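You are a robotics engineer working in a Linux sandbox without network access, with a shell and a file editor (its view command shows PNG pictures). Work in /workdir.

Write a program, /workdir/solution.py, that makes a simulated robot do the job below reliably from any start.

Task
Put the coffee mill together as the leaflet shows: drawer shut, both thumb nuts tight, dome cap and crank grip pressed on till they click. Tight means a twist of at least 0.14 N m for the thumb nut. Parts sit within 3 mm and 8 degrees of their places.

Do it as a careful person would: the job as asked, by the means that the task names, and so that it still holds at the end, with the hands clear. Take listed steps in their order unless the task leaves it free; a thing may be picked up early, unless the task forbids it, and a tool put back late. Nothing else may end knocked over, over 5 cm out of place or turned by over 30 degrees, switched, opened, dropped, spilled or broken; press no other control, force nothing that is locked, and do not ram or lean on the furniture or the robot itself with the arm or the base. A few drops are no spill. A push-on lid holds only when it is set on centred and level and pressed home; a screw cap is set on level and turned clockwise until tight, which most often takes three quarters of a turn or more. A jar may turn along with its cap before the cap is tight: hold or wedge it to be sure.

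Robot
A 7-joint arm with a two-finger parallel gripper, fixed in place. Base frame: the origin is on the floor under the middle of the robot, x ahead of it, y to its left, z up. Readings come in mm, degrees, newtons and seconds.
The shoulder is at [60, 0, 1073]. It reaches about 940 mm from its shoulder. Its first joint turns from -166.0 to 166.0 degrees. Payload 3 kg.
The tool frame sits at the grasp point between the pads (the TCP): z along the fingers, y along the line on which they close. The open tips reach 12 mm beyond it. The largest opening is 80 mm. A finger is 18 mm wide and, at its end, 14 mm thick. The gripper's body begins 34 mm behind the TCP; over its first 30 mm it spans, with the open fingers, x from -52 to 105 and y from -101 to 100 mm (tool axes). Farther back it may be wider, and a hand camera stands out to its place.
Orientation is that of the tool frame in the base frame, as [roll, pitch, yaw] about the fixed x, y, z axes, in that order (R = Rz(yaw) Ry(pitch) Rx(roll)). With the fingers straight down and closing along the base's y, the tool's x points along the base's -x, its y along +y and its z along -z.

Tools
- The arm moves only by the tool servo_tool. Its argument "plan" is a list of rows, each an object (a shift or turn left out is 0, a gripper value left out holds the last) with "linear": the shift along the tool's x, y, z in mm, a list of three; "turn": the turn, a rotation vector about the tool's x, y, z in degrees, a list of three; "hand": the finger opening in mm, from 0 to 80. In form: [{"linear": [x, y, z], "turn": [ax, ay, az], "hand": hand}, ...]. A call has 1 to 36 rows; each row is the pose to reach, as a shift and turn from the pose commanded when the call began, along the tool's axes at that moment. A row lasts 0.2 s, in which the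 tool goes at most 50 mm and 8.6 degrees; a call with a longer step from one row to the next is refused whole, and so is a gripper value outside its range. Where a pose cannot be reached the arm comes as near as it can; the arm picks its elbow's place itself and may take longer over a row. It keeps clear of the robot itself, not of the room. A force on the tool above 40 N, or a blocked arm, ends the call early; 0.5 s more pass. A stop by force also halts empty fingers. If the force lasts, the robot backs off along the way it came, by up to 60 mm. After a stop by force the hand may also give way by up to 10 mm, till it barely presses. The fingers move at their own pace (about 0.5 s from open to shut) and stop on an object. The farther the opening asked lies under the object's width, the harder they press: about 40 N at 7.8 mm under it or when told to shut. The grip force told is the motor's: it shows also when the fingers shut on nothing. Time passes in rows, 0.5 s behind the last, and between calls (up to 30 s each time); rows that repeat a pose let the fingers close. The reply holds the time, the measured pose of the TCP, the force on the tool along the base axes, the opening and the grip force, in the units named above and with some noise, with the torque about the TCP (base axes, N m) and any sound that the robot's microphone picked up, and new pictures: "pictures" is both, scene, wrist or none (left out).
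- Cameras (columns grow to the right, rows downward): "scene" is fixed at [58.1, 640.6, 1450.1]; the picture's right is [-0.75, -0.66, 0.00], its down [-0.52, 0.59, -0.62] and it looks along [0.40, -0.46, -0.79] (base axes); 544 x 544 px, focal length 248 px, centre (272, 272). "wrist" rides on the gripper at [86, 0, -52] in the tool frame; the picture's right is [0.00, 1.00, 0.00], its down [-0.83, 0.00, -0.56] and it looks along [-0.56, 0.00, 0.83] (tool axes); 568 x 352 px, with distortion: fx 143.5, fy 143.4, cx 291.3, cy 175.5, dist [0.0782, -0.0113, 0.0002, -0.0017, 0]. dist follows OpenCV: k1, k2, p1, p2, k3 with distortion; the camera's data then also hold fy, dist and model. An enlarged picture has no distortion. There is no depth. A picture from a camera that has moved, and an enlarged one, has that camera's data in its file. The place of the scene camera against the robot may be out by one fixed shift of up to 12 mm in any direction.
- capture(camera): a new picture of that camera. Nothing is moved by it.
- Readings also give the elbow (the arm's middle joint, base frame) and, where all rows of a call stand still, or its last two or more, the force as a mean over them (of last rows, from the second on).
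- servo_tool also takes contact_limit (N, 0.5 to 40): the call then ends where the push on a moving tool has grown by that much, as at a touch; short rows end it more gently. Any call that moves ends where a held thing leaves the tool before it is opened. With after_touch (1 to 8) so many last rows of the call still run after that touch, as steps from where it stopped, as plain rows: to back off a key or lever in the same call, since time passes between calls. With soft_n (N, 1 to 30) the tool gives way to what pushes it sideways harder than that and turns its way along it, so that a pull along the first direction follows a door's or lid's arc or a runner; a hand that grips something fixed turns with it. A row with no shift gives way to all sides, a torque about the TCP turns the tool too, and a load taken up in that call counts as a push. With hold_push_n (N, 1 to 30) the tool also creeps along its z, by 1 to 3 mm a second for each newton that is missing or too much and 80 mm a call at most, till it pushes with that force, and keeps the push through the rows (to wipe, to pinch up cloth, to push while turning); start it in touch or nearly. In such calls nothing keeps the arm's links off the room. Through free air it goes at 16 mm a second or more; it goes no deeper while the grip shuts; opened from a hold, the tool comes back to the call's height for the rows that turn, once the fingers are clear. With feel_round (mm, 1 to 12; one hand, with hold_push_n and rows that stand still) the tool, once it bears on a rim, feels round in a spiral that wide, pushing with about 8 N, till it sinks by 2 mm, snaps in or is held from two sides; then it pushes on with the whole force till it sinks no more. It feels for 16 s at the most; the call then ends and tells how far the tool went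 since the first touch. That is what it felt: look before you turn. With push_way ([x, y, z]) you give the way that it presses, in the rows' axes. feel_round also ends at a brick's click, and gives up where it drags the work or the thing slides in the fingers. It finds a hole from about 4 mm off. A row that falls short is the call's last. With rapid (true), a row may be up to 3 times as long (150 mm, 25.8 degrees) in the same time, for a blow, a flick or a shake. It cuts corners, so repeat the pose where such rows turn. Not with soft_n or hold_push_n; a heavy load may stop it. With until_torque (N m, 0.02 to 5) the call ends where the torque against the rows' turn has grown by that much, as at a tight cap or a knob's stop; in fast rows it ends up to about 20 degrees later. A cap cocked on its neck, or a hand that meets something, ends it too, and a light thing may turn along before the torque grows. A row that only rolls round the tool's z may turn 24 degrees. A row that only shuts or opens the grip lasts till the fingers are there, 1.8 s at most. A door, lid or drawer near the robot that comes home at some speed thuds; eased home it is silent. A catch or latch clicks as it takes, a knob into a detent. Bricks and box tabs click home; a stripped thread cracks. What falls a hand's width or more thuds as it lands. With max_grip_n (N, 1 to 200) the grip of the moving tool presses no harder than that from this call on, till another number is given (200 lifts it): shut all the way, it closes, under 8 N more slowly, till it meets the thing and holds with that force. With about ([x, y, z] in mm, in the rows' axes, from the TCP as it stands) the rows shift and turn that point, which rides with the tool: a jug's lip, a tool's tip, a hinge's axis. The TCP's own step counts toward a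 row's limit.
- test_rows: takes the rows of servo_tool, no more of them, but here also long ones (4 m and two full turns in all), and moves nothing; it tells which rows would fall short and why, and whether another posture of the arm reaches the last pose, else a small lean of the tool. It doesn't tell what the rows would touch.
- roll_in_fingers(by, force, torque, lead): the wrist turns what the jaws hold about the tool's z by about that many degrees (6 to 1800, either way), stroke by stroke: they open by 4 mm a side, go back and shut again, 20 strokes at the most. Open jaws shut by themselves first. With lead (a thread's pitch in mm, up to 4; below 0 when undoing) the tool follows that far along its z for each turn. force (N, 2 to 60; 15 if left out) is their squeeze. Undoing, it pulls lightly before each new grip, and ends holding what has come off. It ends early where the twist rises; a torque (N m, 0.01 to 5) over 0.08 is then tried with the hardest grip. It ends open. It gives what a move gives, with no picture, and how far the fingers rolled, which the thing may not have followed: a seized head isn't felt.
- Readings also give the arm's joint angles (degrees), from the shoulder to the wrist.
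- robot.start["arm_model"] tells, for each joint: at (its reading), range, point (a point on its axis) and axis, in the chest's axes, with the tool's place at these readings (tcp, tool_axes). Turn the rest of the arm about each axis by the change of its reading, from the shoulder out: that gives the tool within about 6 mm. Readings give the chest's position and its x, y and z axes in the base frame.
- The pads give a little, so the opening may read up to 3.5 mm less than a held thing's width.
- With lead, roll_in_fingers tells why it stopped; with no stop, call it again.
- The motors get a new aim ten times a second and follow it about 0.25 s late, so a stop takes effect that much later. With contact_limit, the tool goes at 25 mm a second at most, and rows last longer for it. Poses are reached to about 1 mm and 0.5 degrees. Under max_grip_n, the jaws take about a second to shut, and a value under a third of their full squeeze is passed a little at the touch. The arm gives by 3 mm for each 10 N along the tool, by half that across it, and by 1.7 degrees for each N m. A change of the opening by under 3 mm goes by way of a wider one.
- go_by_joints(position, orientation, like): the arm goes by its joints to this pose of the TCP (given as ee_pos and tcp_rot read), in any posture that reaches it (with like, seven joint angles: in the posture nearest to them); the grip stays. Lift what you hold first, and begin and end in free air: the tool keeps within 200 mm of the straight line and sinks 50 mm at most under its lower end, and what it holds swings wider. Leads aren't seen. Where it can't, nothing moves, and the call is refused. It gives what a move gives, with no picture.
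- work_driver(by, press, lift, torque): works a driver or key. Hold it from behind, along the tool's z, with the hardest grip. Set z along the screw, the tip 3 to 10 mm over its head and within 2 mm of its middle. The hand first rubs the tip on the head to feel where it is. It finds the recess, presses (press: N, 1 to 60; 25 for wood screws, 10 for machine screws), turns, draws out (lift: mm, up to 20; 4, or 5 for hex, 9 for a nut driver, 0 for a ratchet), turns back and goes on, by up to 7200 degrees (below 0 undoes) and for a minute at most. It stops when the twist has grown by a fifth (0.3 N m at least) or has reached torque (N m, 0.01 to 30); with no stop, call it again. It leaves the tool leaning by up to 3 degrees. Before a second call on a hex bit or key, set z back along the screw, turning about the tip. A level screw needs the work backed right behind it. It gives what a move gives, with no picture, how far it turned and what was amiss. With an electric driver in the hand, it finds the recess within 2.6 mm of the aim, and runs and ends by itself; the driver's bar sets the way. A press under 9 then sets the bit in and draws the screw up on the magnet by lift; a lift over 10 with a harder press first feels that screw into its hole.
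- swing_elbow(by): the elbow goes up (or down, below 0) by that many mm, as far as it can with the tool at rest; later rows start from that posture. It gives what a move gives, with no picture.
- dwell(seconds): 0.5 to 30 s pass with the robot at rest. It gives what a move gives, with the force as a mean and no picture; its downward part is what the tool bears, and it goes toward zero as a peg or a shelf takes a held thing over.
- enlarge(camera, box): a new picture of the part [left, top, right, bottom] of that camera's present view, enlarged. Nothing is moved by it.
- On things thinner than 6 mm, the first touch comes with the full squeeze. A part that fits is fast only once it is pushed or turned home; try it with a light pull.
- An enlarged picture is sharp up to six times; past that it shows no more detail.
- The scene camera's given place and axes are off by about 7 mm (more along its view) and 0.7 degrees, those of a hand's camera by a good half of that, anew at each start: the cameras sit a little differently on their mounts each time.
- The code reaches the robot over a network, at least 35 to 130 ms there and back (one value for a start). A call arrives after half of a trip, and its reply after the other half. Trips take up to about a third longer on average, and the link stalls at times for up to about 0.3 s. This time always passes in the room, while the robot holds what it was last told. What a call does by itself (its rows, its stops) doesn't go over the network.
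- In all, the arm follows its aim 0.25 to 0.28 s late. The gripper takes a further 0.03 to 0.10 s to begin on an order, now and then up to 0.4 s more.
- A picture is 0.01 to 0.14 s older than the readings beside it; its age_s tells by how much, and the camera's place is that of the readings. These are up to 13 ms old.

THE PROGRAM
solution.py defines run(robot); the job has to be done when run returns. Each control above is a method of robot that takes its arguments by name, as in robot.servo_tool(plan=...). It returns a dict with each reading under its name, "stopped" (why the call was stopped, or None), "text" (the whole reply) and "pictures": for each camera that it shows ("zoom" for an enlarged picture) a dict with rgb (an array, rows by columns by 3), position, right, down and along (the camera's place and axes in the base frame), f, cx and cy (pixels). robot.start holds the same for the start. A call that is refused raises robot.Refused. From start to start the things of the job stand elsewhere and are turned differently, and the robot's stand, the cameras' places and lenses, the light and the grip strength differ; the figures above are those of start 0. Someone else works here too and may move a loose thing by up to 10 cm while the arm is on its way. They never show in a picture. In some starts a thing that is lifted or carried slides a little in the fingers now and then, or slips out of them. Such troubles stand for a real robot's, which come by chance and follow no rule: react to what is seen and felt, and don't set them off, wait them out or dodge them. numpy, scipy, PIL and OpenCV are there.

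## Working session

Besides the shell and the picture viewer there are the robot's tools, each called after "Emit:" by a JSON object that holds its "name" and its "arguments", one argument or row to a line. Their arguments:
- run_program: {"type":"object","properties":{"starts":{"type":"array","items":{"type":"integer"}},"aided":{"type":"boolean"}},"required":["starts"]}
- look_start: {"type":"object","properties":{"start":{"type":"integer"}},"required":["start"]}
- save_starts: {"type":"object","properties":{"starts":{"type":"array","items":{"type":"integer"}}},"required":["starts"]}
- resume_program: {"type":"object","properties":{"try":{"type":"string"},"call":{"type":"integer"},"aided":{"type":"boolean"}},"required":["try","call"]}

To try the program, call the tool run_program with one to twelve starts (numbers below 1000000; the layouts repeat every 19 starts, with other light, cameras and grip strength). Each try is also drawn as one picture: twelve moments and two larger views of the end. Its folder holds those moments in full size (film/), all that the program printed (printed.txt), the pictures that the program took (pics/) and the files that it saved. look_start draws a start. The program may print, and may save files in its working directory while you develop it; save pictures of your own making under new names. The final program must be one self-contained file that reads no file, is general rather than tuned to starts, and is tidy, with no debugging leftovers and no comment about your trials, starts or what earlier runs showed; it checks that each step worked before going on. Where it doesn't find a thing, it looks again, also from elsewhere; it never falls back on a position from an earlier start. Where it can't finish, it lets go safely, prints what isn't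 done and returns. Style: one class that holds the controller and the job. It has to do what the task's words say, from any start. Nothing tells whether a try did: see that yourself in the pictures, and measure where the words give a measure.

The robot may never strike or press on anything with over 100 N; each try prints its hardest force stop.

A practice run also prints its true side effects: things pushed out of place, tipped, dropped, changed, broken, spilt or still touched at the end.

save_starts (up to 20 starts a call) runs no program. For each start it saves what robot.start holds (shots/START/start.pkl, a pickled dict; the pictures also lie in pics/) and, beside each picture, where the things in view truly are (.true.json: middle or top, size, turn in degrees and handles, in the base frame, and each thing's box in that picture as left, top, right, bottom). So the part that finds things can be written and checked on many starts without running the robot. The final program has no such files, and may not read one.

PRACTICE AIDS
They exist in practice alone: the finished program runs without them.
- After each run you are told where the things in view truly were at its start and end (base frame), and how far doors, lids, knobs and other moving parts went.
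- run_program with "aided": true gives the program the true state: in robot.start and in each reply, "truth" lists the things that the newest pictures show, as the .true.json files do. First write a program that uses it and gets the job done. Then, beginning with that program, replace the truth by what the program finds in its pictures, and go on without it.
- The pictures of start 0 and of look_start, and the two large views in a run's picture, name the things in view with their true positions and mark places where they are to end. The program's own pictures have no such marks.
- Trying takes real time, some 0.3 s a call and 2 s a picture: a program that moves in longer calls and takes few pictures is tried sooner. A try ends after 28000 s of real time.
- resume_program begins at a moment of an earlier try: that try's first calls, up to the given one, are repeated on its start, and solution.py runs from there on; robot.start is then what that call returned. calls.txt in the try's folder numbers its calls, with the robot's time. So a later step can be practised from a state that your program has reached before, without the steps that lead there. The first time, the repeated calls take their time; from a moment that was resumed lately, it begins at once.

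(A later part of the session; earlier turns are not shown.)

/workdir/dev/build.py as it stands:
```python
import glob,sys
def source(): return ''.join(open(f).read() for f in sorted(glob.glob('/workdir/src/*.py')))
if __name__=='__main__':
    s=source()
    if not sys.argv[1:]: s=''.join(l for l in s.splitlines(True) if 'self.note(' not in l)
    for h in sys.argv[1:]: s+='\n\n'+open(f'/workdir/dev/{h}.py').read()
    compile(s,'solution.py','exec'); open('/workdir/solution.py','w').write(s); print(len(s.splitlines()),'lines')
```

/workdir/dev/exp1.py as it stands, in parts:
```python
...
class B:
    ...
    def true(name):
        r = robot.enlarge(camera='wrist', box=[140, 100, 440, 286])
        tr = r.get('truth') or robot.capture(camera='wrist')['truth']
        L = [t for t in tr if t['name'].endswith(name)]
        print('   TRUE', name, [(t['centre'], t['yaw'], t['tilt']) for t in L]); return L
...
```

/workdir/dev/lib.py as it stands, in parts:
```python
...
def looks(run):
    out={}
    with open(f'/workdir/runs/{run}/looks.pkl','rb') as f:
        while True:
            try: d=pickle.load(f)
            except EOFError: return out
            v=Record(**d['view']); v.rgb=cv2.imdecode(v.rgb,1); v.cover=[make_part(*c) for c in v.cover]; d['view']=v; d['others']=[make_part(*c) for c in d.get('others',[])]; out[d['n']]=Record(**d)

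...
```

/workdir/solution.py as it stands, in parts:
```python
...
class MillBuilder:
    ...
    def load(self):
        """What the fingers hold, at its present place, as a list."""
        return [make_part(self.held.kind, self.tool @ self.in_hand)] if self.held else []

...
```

Emit:
{"name": "run_program", "arguments": {
  "starts": [210,211,212,213,214,217,218,219,221,223,224,226]
}}

```text
start 210: the program ran to its end; ended at 1316 s after 989 calls; force stops 0; side effects: none; picture: runs/036_start210/film.png
truly, at the start (base frame, mm): coffee mill case middle [540.0, 352.0, 787.0], turned -39.0 degrees; burr ring middle [322.0, 628.0, 750.0], turned -69.0 degrees; mill spindle middle [515.0, 523.0, 807.0], turned -39.0 degrees; bean hopper middle [638.0, 194.0, 769.0], turned 125.0 degrees; mill crank middle [436.0, 197.0, 750.0], turned -120.0 degrees; mill drawer middle [226.0, 360.0, 758.0], turned 37.0 degrees; dome cap middle [424.0, 279.0, 748.0], turned 30.0 degrees; crank grip middle [312.0, 375.0, 759.0], turned 22.0 degrees; leaflet middle [748.0, 359.0, 888.0], turned -45.0 degrees
truly, at the end (base frame, mm): coffee mill case middle [522.0, 350.0, 787.0], turned -91.0 degrees; burr ring middle [522.0, 350.0, 818.0], turned -100.0 degrees; mill spindle middle [522.0, 348.0, 861.0], turned -57.0 degrees; bean hopper middle [522.0, 348.0, 849.0], turned -91.0 degrees; setting wheel middle [522.0, 347.0, 895.0], turned -78.0 degrees; mill crank middle [521.0, 310.0, 906.0], turned -93.0 degrees; mill drawer middle [495.0, 350.0, 774.0], turned -92.0 degrees; thumb nut middle [477.0, 397.0, 833.0], turned 9.0 degrees; thumb nut middle [567.0, 302.0, 833.0], turned 142.0 degrees; dome cap middle [523.0, 347.0, 925.0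], turned 28.0 degrees; crank grip middle [519.0, 271.0, 919.0], turned 4.0 degrees; parts block middle [453.0, 534.0, 747.0], turned -39.0 degrees; leaflet middle [748.0, 359.0, 888.0], turned -45.0 degrees
truly, parts that move: light switch rocker turns from -7 (shut) to 7 (open) degrees: 7 at the start, 7 to 7 on the way, 7 at the end
The coffee mill is put together.

start 211: the program ran to its end; ended at 1434 s after 1064 calls; force stops 0; side effects: none; picture: runs/036_start211/film.png
truly, at the start (base frame, mm): coffee mill case middle [616.0, 277.0, 787.0], turned -45.0 degrees; burr ring middle [336.0, 501.0, 750.0], turned 106.0 degrees; mill spindle middle [529.0, 399.0, 807.0], turned -47.0 degrees; bean hopper middle [669.0, 9.0, 769.0], turned -2.0 degrees; spindle sleeve middle [377.0, 318.0, 746.0], turned -50.0 degrees; setting wheel middle [312.0, 412.0, 744.0], turned -175.0 degrees; mill crank middle [477.0, 218.0, 750.0], turned 134.0 degrees; mill drawer middle [288.0, 301.0, 758.0], turned -160.0 degrees; thumb nut middle [538.0, 79.0, 749.0], turned 131.0 degrees; thumb nut middle [505.0, 134.0, 749.0], turned -139.0 degrees; dome cap middle [380.0, 238.0, 748.0], turned 36.0 degrees; crank grip middle [404.0, 162.0, 759.0], turned 102.0 degrees
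truly, at the end (base frame, mm): coffee mill case middle [634.0, 215.0, 787.0], turned -118.0 degrees; burr ring middle [634.0, 216.0, 818.0], turned 64.0 degrees; mill spindle middle [634.0, 216.0, 861.0], turned -74.0 degrees; bean hopper middle [634.0, 216.0, 849.0], turned 63.0 degrees; setting wheel middle [634.0, 216.0, 895.0], turned 143.0 degrees; mill crank middle [616.0, 183.0, 907.0], turned -119.0 degrees; mill drawer middle [610.0, 229.0, 774.0], turned -117.0 degrees; thumb nut middle [614.0, 277.0, 833.0], turned 112.0 degrees; thumb nut middle [653.0, 153.0, 833.0], turned 169.0 degrees; dome cap middle [634.0, 215.0, 924.0], turned 24.0 degrees; crank grip middle [598.0, 149.0, 921.0], turned 90.0 degrees; leaflet middle [817.0, 296.0, 888.0], turned -44.0 degrees; parts block middle [469.0, 419.0, 747.0], turned -47.0 degrees; light switch rocker middle [944.0, 237.0, 1193.0], turned to 7.0 degrees (shut -7.0, open 7.0)
truly, parts that move: light switch rocker turns from -7 (shut) to 7 (open) degrees: 7 at the start, 7 to 7 on the way, 7 at the end
The coffee mill is put together.

start 212: the program ran to its end; ended at 1345 s after 1043 calls; force stops 0; side effects: none; picture: runs/036_start212/film.png
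truly, at the start (base frame, mm): coffee mill case middle [712.0, 430.0, 787.0], turned 110.0 degrees; burr ring middle [543.0, 332.0, 750.0], turned -82.0 degrees; mill spindle middle [616.0, 538.0, 807.0], turned -51.0 degrees; bean hopper middle [839.0, 244.0, 769.0], turned -139.0 degrees; spindle sleeve middle [678.0, 620.0, 746.0], turned 82.0 degrees; setting wheel middle [433.0, 652.0, 744.0], turned -170.0 degrees; mill crank middle [673.0, 250.0, 750.0], turned 27.0 degrees; mill drawer middle [450.0, 398.0, 758.0], turned -82.0 degrees; thumb nut middle [745.0, 207.0, 749.0], turned 55.0 degrees; thumb nut middle [591.0, 369.0, 749.0], turned 131.0 degrees; dome cap middle [563.0, 515.0, 762.0], turned 75.0 degrees; crank grip middle [435.0, 509.0, 759.0], turned -127.0 degrees
truly, at the end (base frame, mm): coffee mill case middle [653.0, 391.0, 787.0], turned -31.0 degrees; burr ring middle [653.0, 391.0, 818.0], turned -83.0 degrees; mill spindle middle [653.0, 391.0, 861.0], turned -69.0 degrees; bean hopper middle [653.0, 391.0, 849.0], turned 149.0 degrees; setting wheel middle [654.0, 391.0, 895.0], turned 154.0 degrees; mill crank middle [686.0, 372.0, 907.0], turned -30.0 degrees; mill drawer middle [639.0, 368.0, 774.0], turned -31.0 degrees; thumb nut middle [590.0, 375.0, 833.0], turned 45.0 degrees; thumb nut middle [716.0, 407.0, 833.0], turned 107.0 degrees; dome cap middle [654.0, 391.0, 925.0], turned 57.0 degrees; crank grip middle [719.0, 352.0, 920.0], turned -156.0 degrees; parts block middle [558.0, 561.0, 747.0], turned -51.0 degrees; leaflet middle [918.0, 474.0, 888.0], turned -44.0 degrees
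truly, parts that move: light switch rocker turns from -7 (shut) to 7 (open) degrees: 7 at the start, 7 to 7 on the way, 7 at the end
Fitting the drawer: the drawer left the fingers.
The coffee mill is put together.

start 213: the program ran to its end; ended at 1892 s after 1438 calls; force stops 0; side effects: none; picture: runs/036_start213/film.png
truly, at the start (base frame, mm): coffee mill case middle [648.0, 374.0, 787.0], turned -48.0 degrees; burr ring middle [395.0, 592.0, 750.0], turned 77.0 degrees; mill spindle middle [571.0, 482.0, 807.0], turned -36.0 degrees; bean hopper middle [794.0, 233.0, 769.0], turned -117.0 degrees; spindle sleeve middle [342.0, 349.0, 746.0], turned -106.0 degrees; setting wheel middle [538.0, 431.0, 758.0], turned -102.0 degrees; mill crank middle [557.0, 156.0, 750.0], turned 105.0 degrees; mill drawer middle [460.0, 302.0, 758.0], turned -61.0 degrees; thumb nut middle [595.0, 258.0, 749.0], turned 30.0 degrees; thumb nut middle [609.0, 93.0, 749.0], turned 12.0 degrees; dome cap middle [517.0, 537.0, 762.0], turned -141.0 degrees; crank grip middle [332.0, 543.0, 759.0], turned -160.0 degrees; parts block middle [509.0, 490.0, 747.0], turned -36.0 degrees
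truly, at the end (base frame, mm): coffee mill case middle [648.0, 351.0, 787.0], turned -81.0 degrees; burr ring middle [648.0, 351.0, 818.0], turned 41.0 degrees; mill spindle middle [648.0, 350.0, 861.0], turned -63.0 degrees; bean hopper middle [648.0, 350.0, 849.0], turned -81.0 degrees; setting wheel middle [648.0, 349.0, 895.0], turned -113.0 degrees; mill crank middle [653.0, 312.0, 907.0], turned -83.0 degrees; mill drawer middle [621.0, 346.0, 774.0], turned -81.0 degrees; thumb nut middle [596.0, 389.0, 833.0], turned -102.0 degrees; thumb nut middle [701.0, 312.0, 833.0], turned -1.0 degrees; dome cap middle [648.0, 349.0, 924.0], turned -162.0 degrees; crank grip middle [657.0, 273.0, 920.0], turned 66.0 degrees; parts block middle [509.0, 490.0, 747.0], turned -36.0 degrees; leaflet middle [882.0, 362.0, 888.0], turned -43.0 degrees
truly, parts that move: light switch rocker turns from -7 (shut) to 7 (open) degrees: 7 at the start, 7 to 7 on the way, 7 at the end
Fitting the hopper: the hopper left the fingers.
Fitting the crank: the crank left the fingers.
Fitting the crank grip: the crank grip left the fingers.
Fitting the crank grip: the crank grip is not where it was.
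Fitting the crank grip: the crank grip is not where it was.
Fitting the crank grip: the crank grip is not where it was.
The coffee mill is put together.

start 214: the program ran to its end; ended at 1327 s after 1044 calls; force stops 0; side effects: none; picture: runs/036_start214/film.png
truly, at the start (base frame, mm): coffee mill case middle [612.0, 333.0, 787.0], turned 39.0 degrees; burr ring middle [493.0, 260.0, 750.0], turned 168.0 degrees; mill spindle middle [471.0, 517.0, 807.0], turned -34.0 degrees; bean hopper middle [715.0, 175.0, 769.0], turned -131.0 degrees; spindle sleeve middle [553.0, 613.0, 746.0], turned 103.0 degrees; setting wheel middle [239.0, 464.0, 744.0], turned -105.0 degrees; mill crank middle [544.0, 160.0, 750.0], turned 152.0 degrees; mill drawer middle [316.0, 316.0, 758.0], turned -4.0 degrees; thumb nut middle [500.0, 410.0, 749.0], turned -163.0 degrees; thumb nut middle [402.0, 275.0, 749.0], turned 104.0 degrees; dome cap middle [222.0, 522.0, 748.0], turned -101.0 degrees; crank grip middle [195.0, 427.0, 759.0], turned 180.0 degrees; spoon pot middle [99.0, 587.0, 782.0], turned -45.0 degrees; cup peg middle [138.0, 682.0, 787.0], turned -45.0 degrees; cup peg middle [180.0, 725.0, 787.0], turned -45.0 degrees; post knob middle [54.0, 646.0, 751.0], turned -45.0 degrees
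truly, at the end (base frame, mm): coffee mill case middle [612.0, 311.0, 787.0], turned -104.0 degrees; burr ring middle [612.0, 311.0, 818.0], turned 169.0 degrees; mill spindle middle [613.0, 311.0, 861.0], turned -63.0 degrees; bean hopper middle [612.0, 311.0, 849.0], turned -104.0 degrees; setting wheel middle [612.0, 311.0, 895.0], turned -153.0 degrees; mill crank middle [602.0, 275.0, 907.0], turned -107.0 degrees; mill drawer middle [585.0, 317.0, 774.0], turned -103.0 degrees; thumb nut middle [645.0, 255.0, 833.0], turned 145.0 degrees; thumb nut middle [578.0, 366.0, 833.0], turned 90.0 degrees; dome cap middle [613.0, 310.0, 924.0], turned -145.0 degrees; crank grip middle [590.0, 238.0, 921.0], turned 135.0 degrees; leaflet middle [769.0, 399.0, 888.0], turned -46.0 degrees; parts block middle [408.0, 524.0, 747.0], turned -34.0 degrees
The coffee mill is put together.

start 217: the program ran to its end; ended at 1409 s after 1083 calls; force stops 0; side effects: none; picture: runs/036_start217/film.png
truly, at the start (base frame, mm): coffee mill case middle [446.0, 292.0, 787.0], turned 129.0 degrees; burr ring middle [340.0, 665.0, 750.0], turned -85.0 degrees; mill spindle middle [478.0, 552.0, 807.0], turned -44.0 degrees; bean hopper middle [632.0, 180.0, 769.0], turned -22.0 degrees; spindle sleeve middle [237.0, 502.0, 746.0], turned -74.0 degrees; setting wheel middle [140.0, 594.0, 744.0], turned 68.0 degrees; mill crank middle [583.0, 344.0, 750.0], turned -53.0 degrees; mill drawer middle [275.0, 385.0, 758.0], turned 49.0 degrees; thumb nut middle [501.0, 136.0, 749.0], turned -126.0 degrees; thumb nut middle [408.0, 153.0, 749.0], turned 93.0 degrees; dome cap middle [497.0, 592.0, 748.0], turned 160.0 degrees; crank grip middle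 [308.0, 459.0, 759.0], turned -122.0 degrees
truly, at the end (base frame, mm): coffee mill case middle [425.0, 291.0, 787.0], turned 143.0 degrees; burr ring middle [425.0, 291.0, 818.0], turned -100.0 degrees; mill spindle middle [424.0, 291.0, 861.0], turned -68.0 degrees; bean hopper middle [424.0, 291.0, 849.0], turned -37.0 degrees; setting wheel middle [423.0, 292.0, 895.0], turned 30.0 degrees; mill crank middle [394.0, 316.0, 906.0], turned 141.0 degrees; mill drawer middle [441.0, 313.0, 774.0], turned 143.0 degrees; thumb nut middle [361.0, 281.0, 833.0], turned -141.0 degrees; thumb nut middle [489.0, 300.0, 833.0], turned 80.0 degrees; dome cap middle [422.0, 292.0, 925.0], turned 131.0 degrees; crank grip middle [364.0, 341.0, 918.0], turned -132.0 degrees; leaflet middle [712.0, 394.0, 888.0], turned -45.0 degrees; parts block middle [398.0, 573.0, 747.0], turned -42.0 degrees; light switch rocker middle [838.0, 343.0, 1193.0], turned to 7.0 degrees (shut -7.0, open 7.0)
truly, parts that move: light switch rocker turns from -7 (shut) to 7 (open) degrees: 7 at the start, 7 to 7 on the way, 7 at the end
Fitting the crank: the crank is not where it was.
Fitting the crank: the crank is not where it was.
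The coffee mill is put together.

start 218: the program ran to its end; ended at 1446 s after 1123 calls; force stops 0; side effects: none; picture: runs/036_start218/film.png
truly, at the start (base frame, mm): coffee mill case middle [516.0, 429.0, 787.0], turned -61.0 degrees; burr ring middle [264.0, 534.0, 750.0], turned 137.0 degrees; mill spindle middle [482.0, 606.0, 807.0], turned -35.0 degrees; bean hopper middle [644.0, 290.0, 769.0], turned 81.0 degrees; spindle sleeve middle [186.0, 497.0, 746.0], turned 96.0 degrees; setting wheel middle [264.0, 666.0, 744.0], turned 135.0 degrees; mill crank middle [444.0, 290.0, 750.0], turned 49.0 degrees; mill drawer middle [306.0, 407.0, 758.0], turned -123.0 degrees; thumb nut middle [558.0, 209.0, 749.0], turned -50.0 degrees; thumb nut middle [411.0, 340.0, 749.0], turned 173.0 degrees; dome cap middle [321.0, 592.0, 748.0], turned 82.0 degrees; crank grip middle [347.0, 525.0, 759.0], turned -66.0 degrees
truly, at the end (base frame, mm): coffee mill case middle [538.0, 447.0, 787.0], turned -76.0 degrees; burr ring middle [538.0, 448.0, 818.0], turned 107.0 degrees; mill spindle middle [539.0, 446.0, 861.0], turned -51.0 degrees; bean hopper middle [539.0, 447.0, 849.0], turned 105.0 degrees; setting wheel middle [540.0, 446.0, 895.0], turned 110.0 degrees; mill crank middle [550.0, 409.0, 907.0], turned -74.0 degrees; mill drawer middle [511.0, 441.0, 774.0], turned -76.0 degrees; thumb nut middle [594.0, 414.0, 833.0], turned -61.0 degrees; thumb nut middle [482.0, 480.0, 833.0], turned 147.0 degrees; dome cap middle [540.0, 445.0, 924.0], turned 50.0 degrees; crank grip middle [561.0, 372.0, 920.0], turned -86.0 degrees; parts block middle [422.0, 612.0, 747.0], turned -35.0 degrees; leaflet middle [758.0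, 482.0, 888.0], turned -45.0 degrees
truly, parts that move: light switch rocker turns from -7 (shut) to 7 (open) degrees: 7 at the start, 7 to 7 on the way, 7 at the end
Fitting the hopper: the hopper left the fingers.
Fitting the dome cap: something is in the hand's way.
The coffee mill is put together.

start 219: the program ran to its end; ended at 1184 s after 922 calls; force stops 1, the hardest at 40 N; side effects: none; picture: runs/036_start219/film.png
truly, at the start (base frame, mm): coffee mill case middle [566.0, 304.0, 787.0], turned -45.0 degrees; burr ring middle [466.0, 361.0, 757.0], turned -149.0 degrees; mill spindle middle [474.0, 438.0, 807.0], turned -45.0 degrees; bean hopper middle [694.0, 184.0, 769.0], turned 29.0 degrees; spindle sleeve middle [370.0, 572.0, 746.0], turned 162.0 degrees; setting wheel middle [420.0, 157.0, 744.0], turned -54.0 degrees; mill crank middle [549.0, 108.0, 750.0], turned 14.0 degrees; mill drawer middle [245.0, 532.0, 758.0], turned -20.0 degrees; thumb nut middle [328.0, 397.0, 749.0], turned -177.0 degrees; thumb nut middle [598.0, 35.0, 749.0], turned -76.0 degrees; dome cap middle [210.0, 323.0, 748.0], turned -86.0 degrees; crank grip middle [288.0, 333.0, 759.0], turned 14.0 degrees
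truly, at the end (base frame, mm): coffee mill case middle [564.0, 283.0, 787.0], turned -66.0 degrees; burr ring middle [565.0, 283.0, 818.0], turned -167.0 degrees; mill spindle middle [565.0, 283.0, 861.0], turned -65.0 degrees; bean hopper middle [564.0, 283.0, 849.0], turned 114.0 degrees; setting wheel middle [565.0, 282.0, 895.0], turned -43.0 degrees; mill crank middle [581.0, 248.0, 907.0], turned -65.0 degrees; mill drawer middle [539.0, 272.0, 774.0], turned -66.0 degrees; thumb nut middle [503.0, 307.0, 833.0], turned 140.0 degrees; thumb nut middle [625.0, 260.0, 833.0], turned -78.0 degrees; dome cap middle [565.0, 282.0, 924.0], turned -120.0 degrees; crank grip middle [598.0, 213.0, 920.0], turned -7.0 degrees; leaflet middle [746.0, 359.0, 888.0], turned -46.0 degrees; parts block middle [414.0, 456.0, 747.0], turned -45.0 degrees
The coffee mill is put together.

start 221: the program ran to its end; ended at 1324 s after 1037 calls; force stops 0; side effects: none; picture: runs/036_start221/film.png
truly, at the start (base frame, mm): coffee mill case middle [548.0, 345.0, 787.0], turned 130.0 degrees; burr ring middle [221.0, 370.0, 750.0], turned 81.0 degrees; mill spindle middle [441.0, 472.0, 807.0], turned -57.0 degrees; bean hopper middle [667.0, 225.0, 769.0], turned -123.0 degrees; spindle sleeve middle [352.0, 665.0, 746.0], turned -141.0 degrees; setting wheel middle [250.0, 640.0, 744.0], turned -115.0 degrees; mill crank middle [559.0, 151.0, 750.0], turned -76.0 degrees; mill drawer middle [403.0, 243.0, 758.0], turned 140.0 degrees; thumb nut middle [357.0, 337.0, 749.0], turned -133.0 degrees; thumb nut middle [580.0, 47.0, 749.0], turned -36.0 degrees; dome cap middle [307.0, 419.0, 748.0], turned -60.0 degrees; crank grip middle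 [413.0, 679.0, 759.0], turned 69.0 degrees
truly, at the end (base frame, mm): coffee mill case middle [489.0, 305.0, 787.0], turned -42.0 degrees; burr ring middle [489.0, 305.0, 818.0], turned 54.0 degrees; mill spindle middle [490.0, 305.0, 861.0], turned -66.0 degrees; bean hopper middle [490.0, 305.0, 849.0], turned -42.0 degrees; setting wheel middle [490.0, 305.0, 895.0], turned -156.0 degrees; mill crank middle [519.0, 281.0, 907.0], turned -40.0 degrees; mill drawer middle [471.0, 285.0, 774.0], turned -42.0 degrees; thumb nut middle [424.0, 301.0, 833.0], turned -166.0 degrees; thumb nut middle [554.0, 309.0, 833.0], turned -39.0 degrees; dome cap middle [491.0, 305.0, 924.0], turned -84.0 degrees; crank grip middle [548.0, 256.0, 921.0], turned 124.0 degrees; leaflet middle [702.0, 402.0, 888.0], turned -44.0 degrees; parts block middle [386.0, 502.0, 747.0], turned -57.0 degrees; light switch rocker middle [838.0, 343.0, 1193.0], turned to 7.0 degrees (shut -7.0, open 7.0)
truly, parts that move: light switch rocker turns from -7 (shut) to 7 (open) degrees: 7 at the start, 7 to 7 on the way, 7 at the end
Fitting the crank grip: the crank grip is not where it was.
The coffee mill is put together.

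start 223: the program ran to its end; ended at 1231 s after 929 calls; force stops 0; side effects: none; picture: runs/036_start223/film.png
truly, at the start (base frame, mm): coffee mill case middle [588.0, 247.0, 787.0], turned 177.0 degrees; burr ring middle [420.0, 525.0, 759.0], turned -170.0 degrees; mill spindle middle [580.0, 474.0, 807.0], turned -45.0 degrees; bean hopper middle [800.0, 147.0, 769.0], turned 127.0 degrees; spindle sleeve middle [330.0, 584.0, 746.0], turned 126.0 degrees; setting wheel middle [654.0, 566.0, 744.0], turned -138.0 degrees; mill crank middle [783.0, 313.0, 750.0], turned 173.0 degrees; mill drawer middle [455.0, 359.0, 758.0], turned -160.0 degrees; thumb nut middle [431.0, 273.0, 749.0], turned 139.0 degrees; thumb nut middle [720.0, 56.0, 749.0], turned -132.0 degrees; dome cap middle [671.0, 431.0, 748.0], turned 87.0 degrees; crank grip middle [619.0, 414.0, 759.0], turned -77.0 degrees; parts block middle [520.0, 491.0, 747.0], turned -45.0 degrees
truly, at the end (base frame, mm): coffee mill case middle [550.0, 244.0, 787.0], turned 134.0 degrees; burr ring middle [550.0, 245.0, 818.0], turned 149.0 degrees; mill spindle middle [550.0, 245.0, 861.0], turned -65.0 degrees; bean hopper middle [550.0, 246.0, 849.0], turned 134.0 degrees; setting wheel middle [549.0, 246.0, 895.0], turned -153.0 degrees; mill crank middle [523.0, 273.0, 907.0], turned 134.0 degrees; mill drawer middle [570.0, 263.0, 774.0], turned 134.0 degrees; thumb nut middle [615.0, 243.0, 833.0], turned 40.0 degrees; thumb nut middle [485.0, 245.0, 833.0], turned -125.0 degrees; dome cap middle [549.0, 246.0, 925.0], turned 85.0 degrees; crank grip middle [497.0, 301.0, 919.0], turned -77.0 degrees; leaflet middle [892.0, 363.0, 888.0], turned -45.0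 degrees; parts block middle [520.0, 492.0, 747.0], turned -45.0 degrees; light switch rocker middle [1015.0, 308.0, 1193.0], turned to 7.0 degrees (shut -7.0, open 7.0)
truly, parts that move: light switch rocker turns from -7 (shut) to 7 (open) degrees: 7 at the start, 7 to 7 on the way, 7 at the end
The coffee mill is put together.

start 224: the program ran to its end; ended at 1331 s after 1014 calls; force stops 0; side effects: none; picture: runs/036_start224/film.png
truly, at the start (base frame, mm): coffee mill case middle [529.0, 263.0, 787.0], turned 56.0 degrees; burr ring middle [578.0, 386.0, 750.0], turned -159.0 degrees; mill spindle middle [473.0, 487.0, 807.0], turned -58.0 degrees; bean hopper middle [687.0, 59.0, 769.0], turned -36.0 degrees; spindle sleeve middle [500.0, 533.0, 746.0], turned -24.0 degrees; setting wheel middle [332.0, 435.0, 744.0], turned 28.0 degrees; mill crank middle [381.0, 214.0, 750.0], turned -92.0 degrees; mill drawer middle [312.0, 319.0, 758.0], turned -39.0 degrees; thumb nut middle [568.0, 98.0, 749.0], turned -122.0 degrees; thumb nut middle [572.0, 4.0, 749.0], turned -138.0 degrees; dome cap middle [354.0, 536.0, 762.0], turned -45.0 degrees; crank grip middle [212.0, 370.0, 759.0], turned -46.0 degrees
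truly, at the end (base frame, mm): coffee mill case middle [570.0, 239.0, 787.0], turned -76.0 degrees; burr ring middle [570.0, 239.0, 818.0], turned -175.0 degrees; mill spindle middle [571.0, 238.0, 861.0], turned -88.0 degrees; bean hopper middle [570.0, 238.0, 849.0], turned 104.0 degrees; setting wheel middle [571.0, 237.0, 895.0], turned 0.0 degrees; mill crank middle [581.0, 201.0, 907.0], turned -75.0 degrees; mill drawer middle [544.0, 232.0, 774.0], turned -76.0 degrees; thumb nut middle [626.0, 206.0, 833.0], turned -130.0 degrees; thumb nut middle [514.0, 272.0, 833.0], turned -133.0 degrees; dome cap middle [571.0, 237.0, 924.0], turned -76.0 degrees; crank grip middle [590.0, 164.0, 920.0], turned -92.0 degrees; leaflet middle [776.0, 336.0, 888.0], turned -46.0 degrees; parts block middle [418.0, 518.0, 747.0], turned -59.0 degrees; light switch rocker middle [909.0, 273.0, 1193.0], turned to 7.0 degrees (shut -7.0, open 7.0)
truly, parts that move: light switch rocker turns from -7 (shut) to 7 (open) degrees: 7 at the start, 7 to 7 on the way, 7 at the end
Fitting the drawer: the drawer left the fingers.
The coffee mill is put together.

start 226: the program ran to its end; ended at 1321 s after 978 calls; force stops 0; side effects: none; picture: runs/036_start226/film.png
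truly, at the start (base frame, mm): coffee mill case middle [633.0, 376.0, 787.0], turned 41.0 degrees; burr ring middle [388.0, 312.0, 750.0], turned -116.0 degrees; mill spindle middle [553.0, 608.0, 807.0], turned -27.0 degrees; bean hopper middle [753.0, 251.0, 769.0], turned 137.0 degrees; spindle sleeve middle [486.0, 333.0, 746.0], turned -86.0 degrees; setting wheel middle [532.0, 447.0, 744.0], turned -180.0 degrees; mill crank middle [672.0, 114.0, 750.0], turned 54.0 degrees; mill drawer middle [360.0, 395.0, 758.0], turned -45.0 degrees; thumb nut middle [572.0, 252.0, 749.0], turned 169.0 degrees; thumb nut middle [452.0, 291.0, 749.0], turned 106.0 degrees; dome cap middle [428.0, 360.0, 748.0], turned -122.0 degrees; crank grip middle [292.0, 497.0, 759.0], turned -164.0 degrees; spoon pot middle [134.0, 622.0, 782.0], turned -45.0 degrees; cup peg middle [173.0, 718.0, 787.0], turned -45.0 degrees
truly, at the end (base frame, mm): coffee mill case middle [596.0, 293.0, 787.0], turned -34.0 degrees; burr ring middle [595.0, 292.0, 818.0], turned -135.0 degrees; mill spindle middle [597.0, 292.0, 861.0], turned -63.0 degrees; bean hopper middle [596.0, 292.0, 849.0], turned -34.0 degrees; setting wheel middle [597.0, 292.0, 895.0], turned 159.0 degrees; mill crank middle [627.0, 270.0, 906.0], turned -37.0 degrees; mill drawer middle [581.0, 270.0, 774.0], turned -34.0 degrees; thumb nut middle [660.0, 305.0, 833.0], turned 143.0 degrees; thumb nut middle [532.0, 280.0, 833.0], turned 82.0 degrees; dome cap middle [598.0, 292.0, 925.0], turned -140.0 degrees; crank grip middle [658.0, 246.0, 919.0], turned 144.0 degrees; leaflet middle [800.0, 441.0, 888.0], turned -45.0 degrees
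truly, parts that move: light switch rocker turns from -7 (shut) to 7 (open) degrees: 7 at the start, 7 to 7 on the way, 7 at the end
The coffee mill is put together.
```

View /workdir/runs/036_start210/film.png

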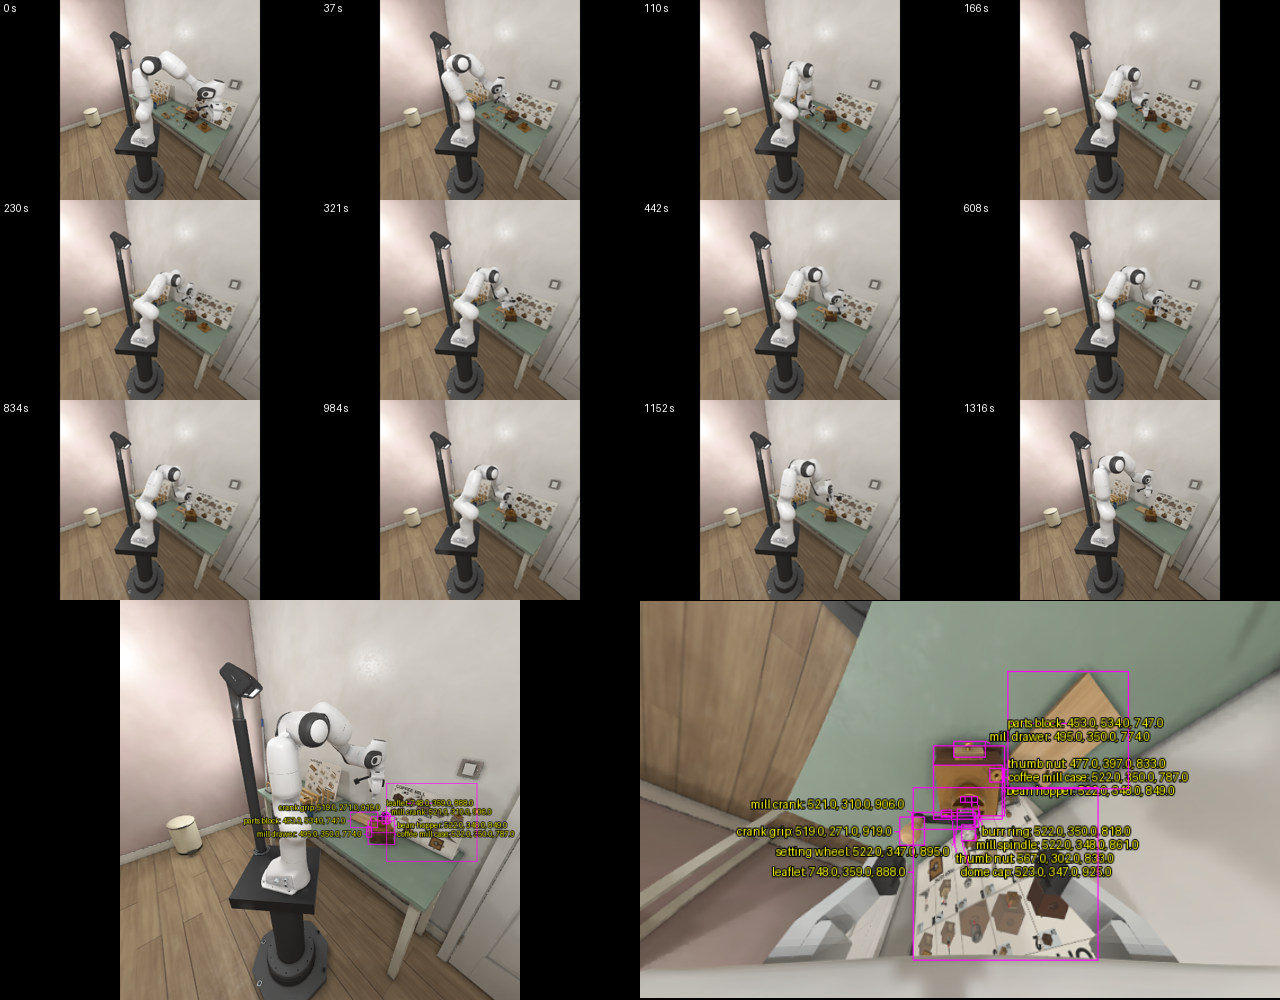

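```bash
cd /workdir && cp solution.py /workdir/dev/solution_036.py
ls runs/036_start219 runs/036_start219/film; head -5 runs/036_start219/calls.txt; grep -n -i "force\|stop" runs/036_start219/calls.txt | head; ls shots/0 shots/0/pics; python3 -c "
import json,glob
for f in glob.glob('shots/0/pics/*.true.json')[:1]:
    for t in json.load(open(f)): print(t)
" | cut -c1-420
```

```text
runs/036_start219:
calls.txt
film
film.png
pics
printed.txt
solution.py

runs/036_start219/film:
00_0s.png
01_35s.png
02_103s.png
03_151s.png
04_210s.png
05_304s.png
06_377s.png
07_518s.png
08_716s.png
09_882s.png
10_1034s.png
11_1184s.png
1 1.1 s dwell
2 1.1 s capture
3 1.2 s capture
4 3.5 s servo_tool
5 3.5 s enlarge
shots/0:
pics
start.pkl

shots/0/pics:
000_scene.json
000_scene.png
000_scene.true.json
000_wrist.json
000_wrist.png
000_wrist.true.json
time_s
things
```

```bash
cd /workdir && cat > dev/endoff.py <<'E'
import sys,glob,numpy as np
np.set_printoptions(precision=1,suppress=True,linewidth=200)
A=[]
K=['hopper','spindle','wheel','cap','crank','grip','ring','drawer']
for r in sys.argv[1:]:
  for d in sorted(glob.glob(f'/workdir/runs/{r}_start*')):
    L=[l for l in open(d+'/log.txt') if l.startswith('END')]
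    if not L: continue
    T=eval(L[0][4:]); D={t[0]:t for t in T}
    if not all(k in D for k in K) or D['grip'][1][2]<910: continue
    a=np.radians(D['case'][2]); R=np.array([[np.cos(a),np.sin(a)],[-np.sin(a),np.cos(a)]])
    c=np.array(D['case'][1][:2]); row=np.concatenate([R@(np.array(D[k][1][:2])-c) for k in K]); A.append(row)
    print(d[14:].ljust(13),row,D['grip'][1][2],'tilts',[D[k][3] for k in K[1:6]])
A=np.array(A); print(K); print(A.mean(0)); print(A.std(0))
E
python3 dev/endoff.py 027 029 034 035; for d in runs/035_*; do echo -n "${d#runs/}: "; grep -E "^push|STATE|HEARD" $d/log.txt | awk '/^push/{if($3>m)m=$3; s=$4; p=1; next} /HEARD/{for(i=1;i<=NF;i++)if($i=="HEARD")printf "[%s %s] ",$1,$(i+1); next} {if(p)printf "max %.1f %s; ", m, s; m=0;p=0} END{print ""}'; done
```

```text
027_start10   [  0.3   0.9   0.7   1.9   0.7   1.9   2.    2.5  39.    1.8  77.6   2.6  -0.6   1.3  -0.1 -26.6] 920.0 tilts [1, 4, 1, 4, 4]
027_start13   [  0.7   0.7   0.7   0.7   1.4  -0.1   2.1  -0.8  39.7   0.8  78.    1.6   0.    0.    0.7 -27.7] 919.0 tilts [1, 5, 1, 5, 5]
027_start14   [  0.8  -0.6   0.2  -1.4   1.6  -1.2   1.6  -1.2  38.8  -1.   78.    0.2  -0.6  -0.8   0.  -27.2] 919.0 tilts [1, 5, 1, 5, 5]
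027_start15   [  1.   -0.2   1.1   0.8   2.1   0.7   3.1   0.5  40.6   0.7  79.1   0.6   0.    0.    0.7 -27.4] 920.0 tilts [2, 4, 2, 4, 4]
027_start4    [  0.    0.    0.    0.    0.9   0.4   0.9   0.4  38.6  -0.2  76.7  -1.6  -0.9  -0.4  -0.  -27.9] 921.0 tilts [1, 3, 1, 3, 3]
027_start5    [  1.    0.2  -0.2   1.    0.8   1.2   0.8   1.2  38.6   1.1  76.3   1.9   0.2  -1.    0.7 -27.4] 921.0 tilts [1, 3, 1, 3, 3]
027_start9    [  1.   -0.2   1.   -0.2   1.9  -0.4   2.2   0.5  39.8  -1.   77.7  -1.5   1.   -0.2   0.7 -27.9] 919.0 tilts [1, 4, 1, 5, 5]
029_start16   [  0.    0.    0.    0.    0.5   0.9   0.5   0.9  38.    1.9  76.5   2.5   0.    0.   -0.2 -26.8] 921.0 tilts [1, 3, 1, 3, 3]
029_start17   [  0.    0.    0.7   0.8   0.7   0.8   1.3   1.5  38.8   2.   77.7   4.    0.    0.    0.5 -26.9] 919.0 tilts [1, 5, 1, 5, 5]
029_start18   [ -0.2   1.4   0.    0.    0.6   0.8   0.6   0.8  37.8   1.   76.4   1.4  -0.8   0.6   0.  -27.2] 919.0 tilts [1, 4, 1, 4, 4]
029_start19   [  0.    0.    0.    0.    1.4   0.4   1.4   0.4  38.9  -0.5  77.5   0.3   0.    0.   -0.7 -27.3] 921.0 tilts [1, 3, 1, 3, 3]
029_start21   [  0.    0.    0.    0.    0.    0.    0.    0.   38.1   0.9  76.1   1.8   0.    0.   -0.  -26.9] 919.0 tilts [1, 4, 1, 4, 4]
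029_start22   [  1.4  -0.3   1.4  -0.3   2.2   0.3   2.2   0.3  39.7  -0.5  77.9  -0.7   0.8   0.5   0.8 -26.9] 920.0 tilts [1, 4, 1, 4, 4]
029_start27   [  0.8  -0.6   0.8  -0.6   1.6  -1.1   2.2  -0.3  39.1  -1.7  77.9  -2.1   0.    0.    0.5 -27.2] 919.0 tilts [1, 4, 1, 5, 5]
029_start30   [  1.   -0.2   1.1   0.8   2.1   0.7   3.1   0.5  39.6   0.8  78.2   1.8   0.    0.   -0.3 -27.3] 920.0 tilts [2, 4, 2, 4, 4]
034_start1    [ -0.2   1.    0.    0.    1.    0.2   1.    0.2  38.3   1.   76.8   1.    0.    0.    0.3 -27.3] 921.0 tilts [0, 3, 1, 3, 3]
034_start12   [  1.4  -0.1   2.2   0.6   2.2   0.6   3.6   0.5  40.6   2.1  78.8   2.3   0.8   0.7   0.2 -27.7] 920.0 tilts [2, 4, 2, 4, 4]
034_start14   [  1.4  -1.4   0.7  -0.7   2.1  -0.7   2.9  -1.4  39.6  -0.7  78.5  -0.8   0.   -1.4  -0.9 -28.3] 919.0 tilts [2, 4, 2, 4, 4]
034_start15   [  1.   -0.2   1.   -0.2   1.   -0.2   2.   -0.3  39.3  -1.8  77.9  -1.6  -1.    0.2  -0.7 -27.3] 919.0 tilts [1, 4, 1, 4, 4]
034_start2    [  0.    0.    1.    0.1   1.    0.1   2.1  -0.9  39.1  -0.3  77.2  -0.6   1.    0.1   0.9 -27. ] 919.0 tilts [1, 4, 1, 5, 5]
034_start4    [  0.9  -0.3   1.3   0.6   1.3   0.6   2.2   0.3  39.2   0.2  78.1  -0.5   0.    0.    1.  -27.8] 919.0 tilts [1, 4, 1, 5, 5]
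035_start101  [  0.7   0.7   0.7   0.7   2.1   0.8   2.8   1.5  39.6  -0.   78.6  -0.8   0.7   0.7   0.9 -26.9] 919.0 tilts [1, 5, 1, 5, 5]
035_start102  [  1.4  -0.3   1.4  -0.3   2.7  -0.7   2.7  -0.7  39.6  -1.9  79.2  -3.7   0.9   0.5   0.7 -26.4] 918.0 tilts [2, 5, 2, 5, 5]
035_start103  [  0.6   0.8   0.6   0.8   2.    1.    2.    1.   40.    0.6  78.    0.2  -0.8   0.6  -0.8 -26.6] 920.0 tilts [2, 4, 2, 4, 4]
035_start106  [  1.   -0.3   1.   -0.3   1.9  -0.5   1.9  -0.5  38.8  -2.1  77.8  -3.2   0.    0.    0.  -26.9] 919.0 tilts [1, 5, 1, 5, 5]
035_start108  [  0.7  -0.7   0.7  -0.7   0.7  -0.7   0.7  -0.7  38.2  -1.4  77.1  -2.1   0.7  -0.7   0.  -26.9] 920.0 tilts [0, 4, 0, 4, 4]
035_start111  [  1.   -0.3   1.   -0.3   1.9  -0.6   1.9  -0.6  39.8   0.4  77.8   1.3   0.    0.    0.  -27.2] 920.0 tilts [1, 4, 1, 4, 4]
035_start113  [ -0.8   0.6  -0.2   1.4   0.6   0.8   0.6   0.8  37.8   1.6  76.4   2.7  -0.2   1.4   0.5 -27.2] 920.0 tilts [0, 4, 0, 4, 4]
035_start114  [  0.5   0.9   0.5   0.9   1.8   1.3   3.1   1.8  40.3   1.9  78.7   2.5   0.    0.   -0.2 -26.8] 920.0 tilts [2, 4, 2, 4, 4]
035_start117  [  0.8   0.5   0.8   0.5   2.2   0.2   3.1   0.7  39.8   2.4  77.8   3.8   0.    0.    0.3 -26.9] 920.0 tilts [2, 4, 2, 4, 4]
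035_start120  [  0.   -1.    0.    0.    1.    0.    2.    0.1  39.   -0.6  78.1  -2.3  -1.   -0.   -0.1 -27. ] 919.0 tilts [1, 4, 2, 4, 4]
035_start121  [ -1.   -0.1   0.1  -1.    0.1  -1.    0.1  -1.   37.3   0.2  76.4   2.7  -1.   -0.1   0.8 -27.2] 920.0 tilts [0, 4, 0, 4, 4]
['hopper', 'spindle', 'wheel', 'cap', 'crank', 'grip', 'ring', 'drawer']
[  0.5   0.    0.6   0.2   1.4   0.2   1.8   0.2  39.1   0.2  77.7   0.4  -0.    0.1   0.2 -27.2]
[0.6 0.6 0.6 0.7 0.7 0.7 0.9 0.9 0.8 1.3 0.8 2.  0.6 0.6 0.5 0.4]
035_start101: [553 thud] [1455 snap] max 1.0 snap; [1483 snap] max 0.0 snap; max 17.9 ; 
035_start102: [857 snap] max 0.5 snap; [885 snap] max 0.0 snap; max 16.5 ; 
035_start103: [198 thud] [937 snap] max 9.6 snap; [964 snap] max 0.0 snap; max 16.3 ; 
035_start105: [884 thud] max 4.4 thud; 
035_start106: [868 snap] max 0.3 snap; [903 snap] max 0.0 snap; max 17.8 ; 
035_start108: [863 snap] max 0.0 snap; [897 snap] max 0.5 snap; max 16.4 ; 
035_start111: [806 snap] max 10.3 snap; [846 snap] max 0.1 snap; max 14.4 ; 
035_start113: [1187 snap] max 0.2 snap; [1231 snap] max 0.0 snap; max 16.6 ; 
035_start114: [887 snap] max 8.4 snap; [914 snap] max 0.1 snap; max 16.1 ; 
035_start117: [893 snap] max 8.8 snap; [954 snap] max 1.8 snap; max 16.8 ; 
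035_start120: [862 snap] max 8.1 snap; [890 snap] max 0.0 snap; max 16.7 ; 
035_start121: [919 snap] max 1.0 snap; [947 snap] max 0.0 snap; max 16.8 ; 
```

```bash
cd /workdir && export OMP_NUM_THREADS=1 && cat > /tmp/st.py <<'E'
import sys,glob,pickle,numpy as np,collections
np.set_printoptions(precision=2,suppress=True,linewidth=200)
S=collections.defaultdict(list)
for r in ('027','029','034','035'):
  for d in sorted(glob.glob(f'/workdir/runs/{r}_start*')):
    marks={}; last=0
    for l in open(d+'/log.txt'):
        w=l.split()
        if w and w[0]=='track': last=int(w[1])
        if w and w[0]=='inspect': marks.setdefault(w[1] if w[1]!='drawer' or 'grip' not in marks else 'end',last); 
        if w and w[:2]==['inspect','nut']: marks['nut2']=last
    if 'end' not in marks: continue
    T={}
    with open(d+'/looks.pkl','rb') as f:
        while True:
            try: x=pickle.load(f)
            except EOFError: break
            T[x['n']]=x['truth']
    for k,n in marks.items():
        D={t['name']:t for t in T.get(n,[])}
        if 'bean hopper' in D and 'coffee mill case' in D and k not in('drawer','ring','spindle'):
            c=D['coffee mill case']; a=np.radians(c['yaw']); R=np.array([[np.cos(a),np.sin(a)],[-np.sin(a),np.cos(a)]])
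            S[k].append(R@(np.subtract(D['bean hopper']['centre'],c['centre'])[:2]))
for k,v in S.items(): print(k,len(v),np.mean(v,0),np.std(v,0))
print(D['bean hopper'])
E
python3 /tmp/st.py
```

```text
hopper 32 [0.11 0.05] [0.66 0.69]
nut 32 [ 0.73 -0.01] [0.58 0.62]
nut2 32 [0.55 0.01] [0.62 0.58]
sleeve 32 [0.55 0.01] [0.62 0.58]
wheel 32 [0.55 0.01] [0.62 0.58]
crank 32 [0.55 0.01] [0.62 0.58]
cap 32 [0.54 0.03] [0.62 0.6 ]
grip 32 [0.54 0.03] [0.62 0.6 ]
end 32 [0.54 0.03] [0.62 0.6 ]
{'name': 'bean hopper', 'centre': [238.0, 538.0, 849.0], 'size': [116.0, 116.0, 58.0], 'yaw': 171.0, 'tilt': 0, 'foot_top_z': [820.0, 878.0]}
```

```bash
cd /workdir && python3 dev/build.py h_log h_a
```

```text
1914 lines
```

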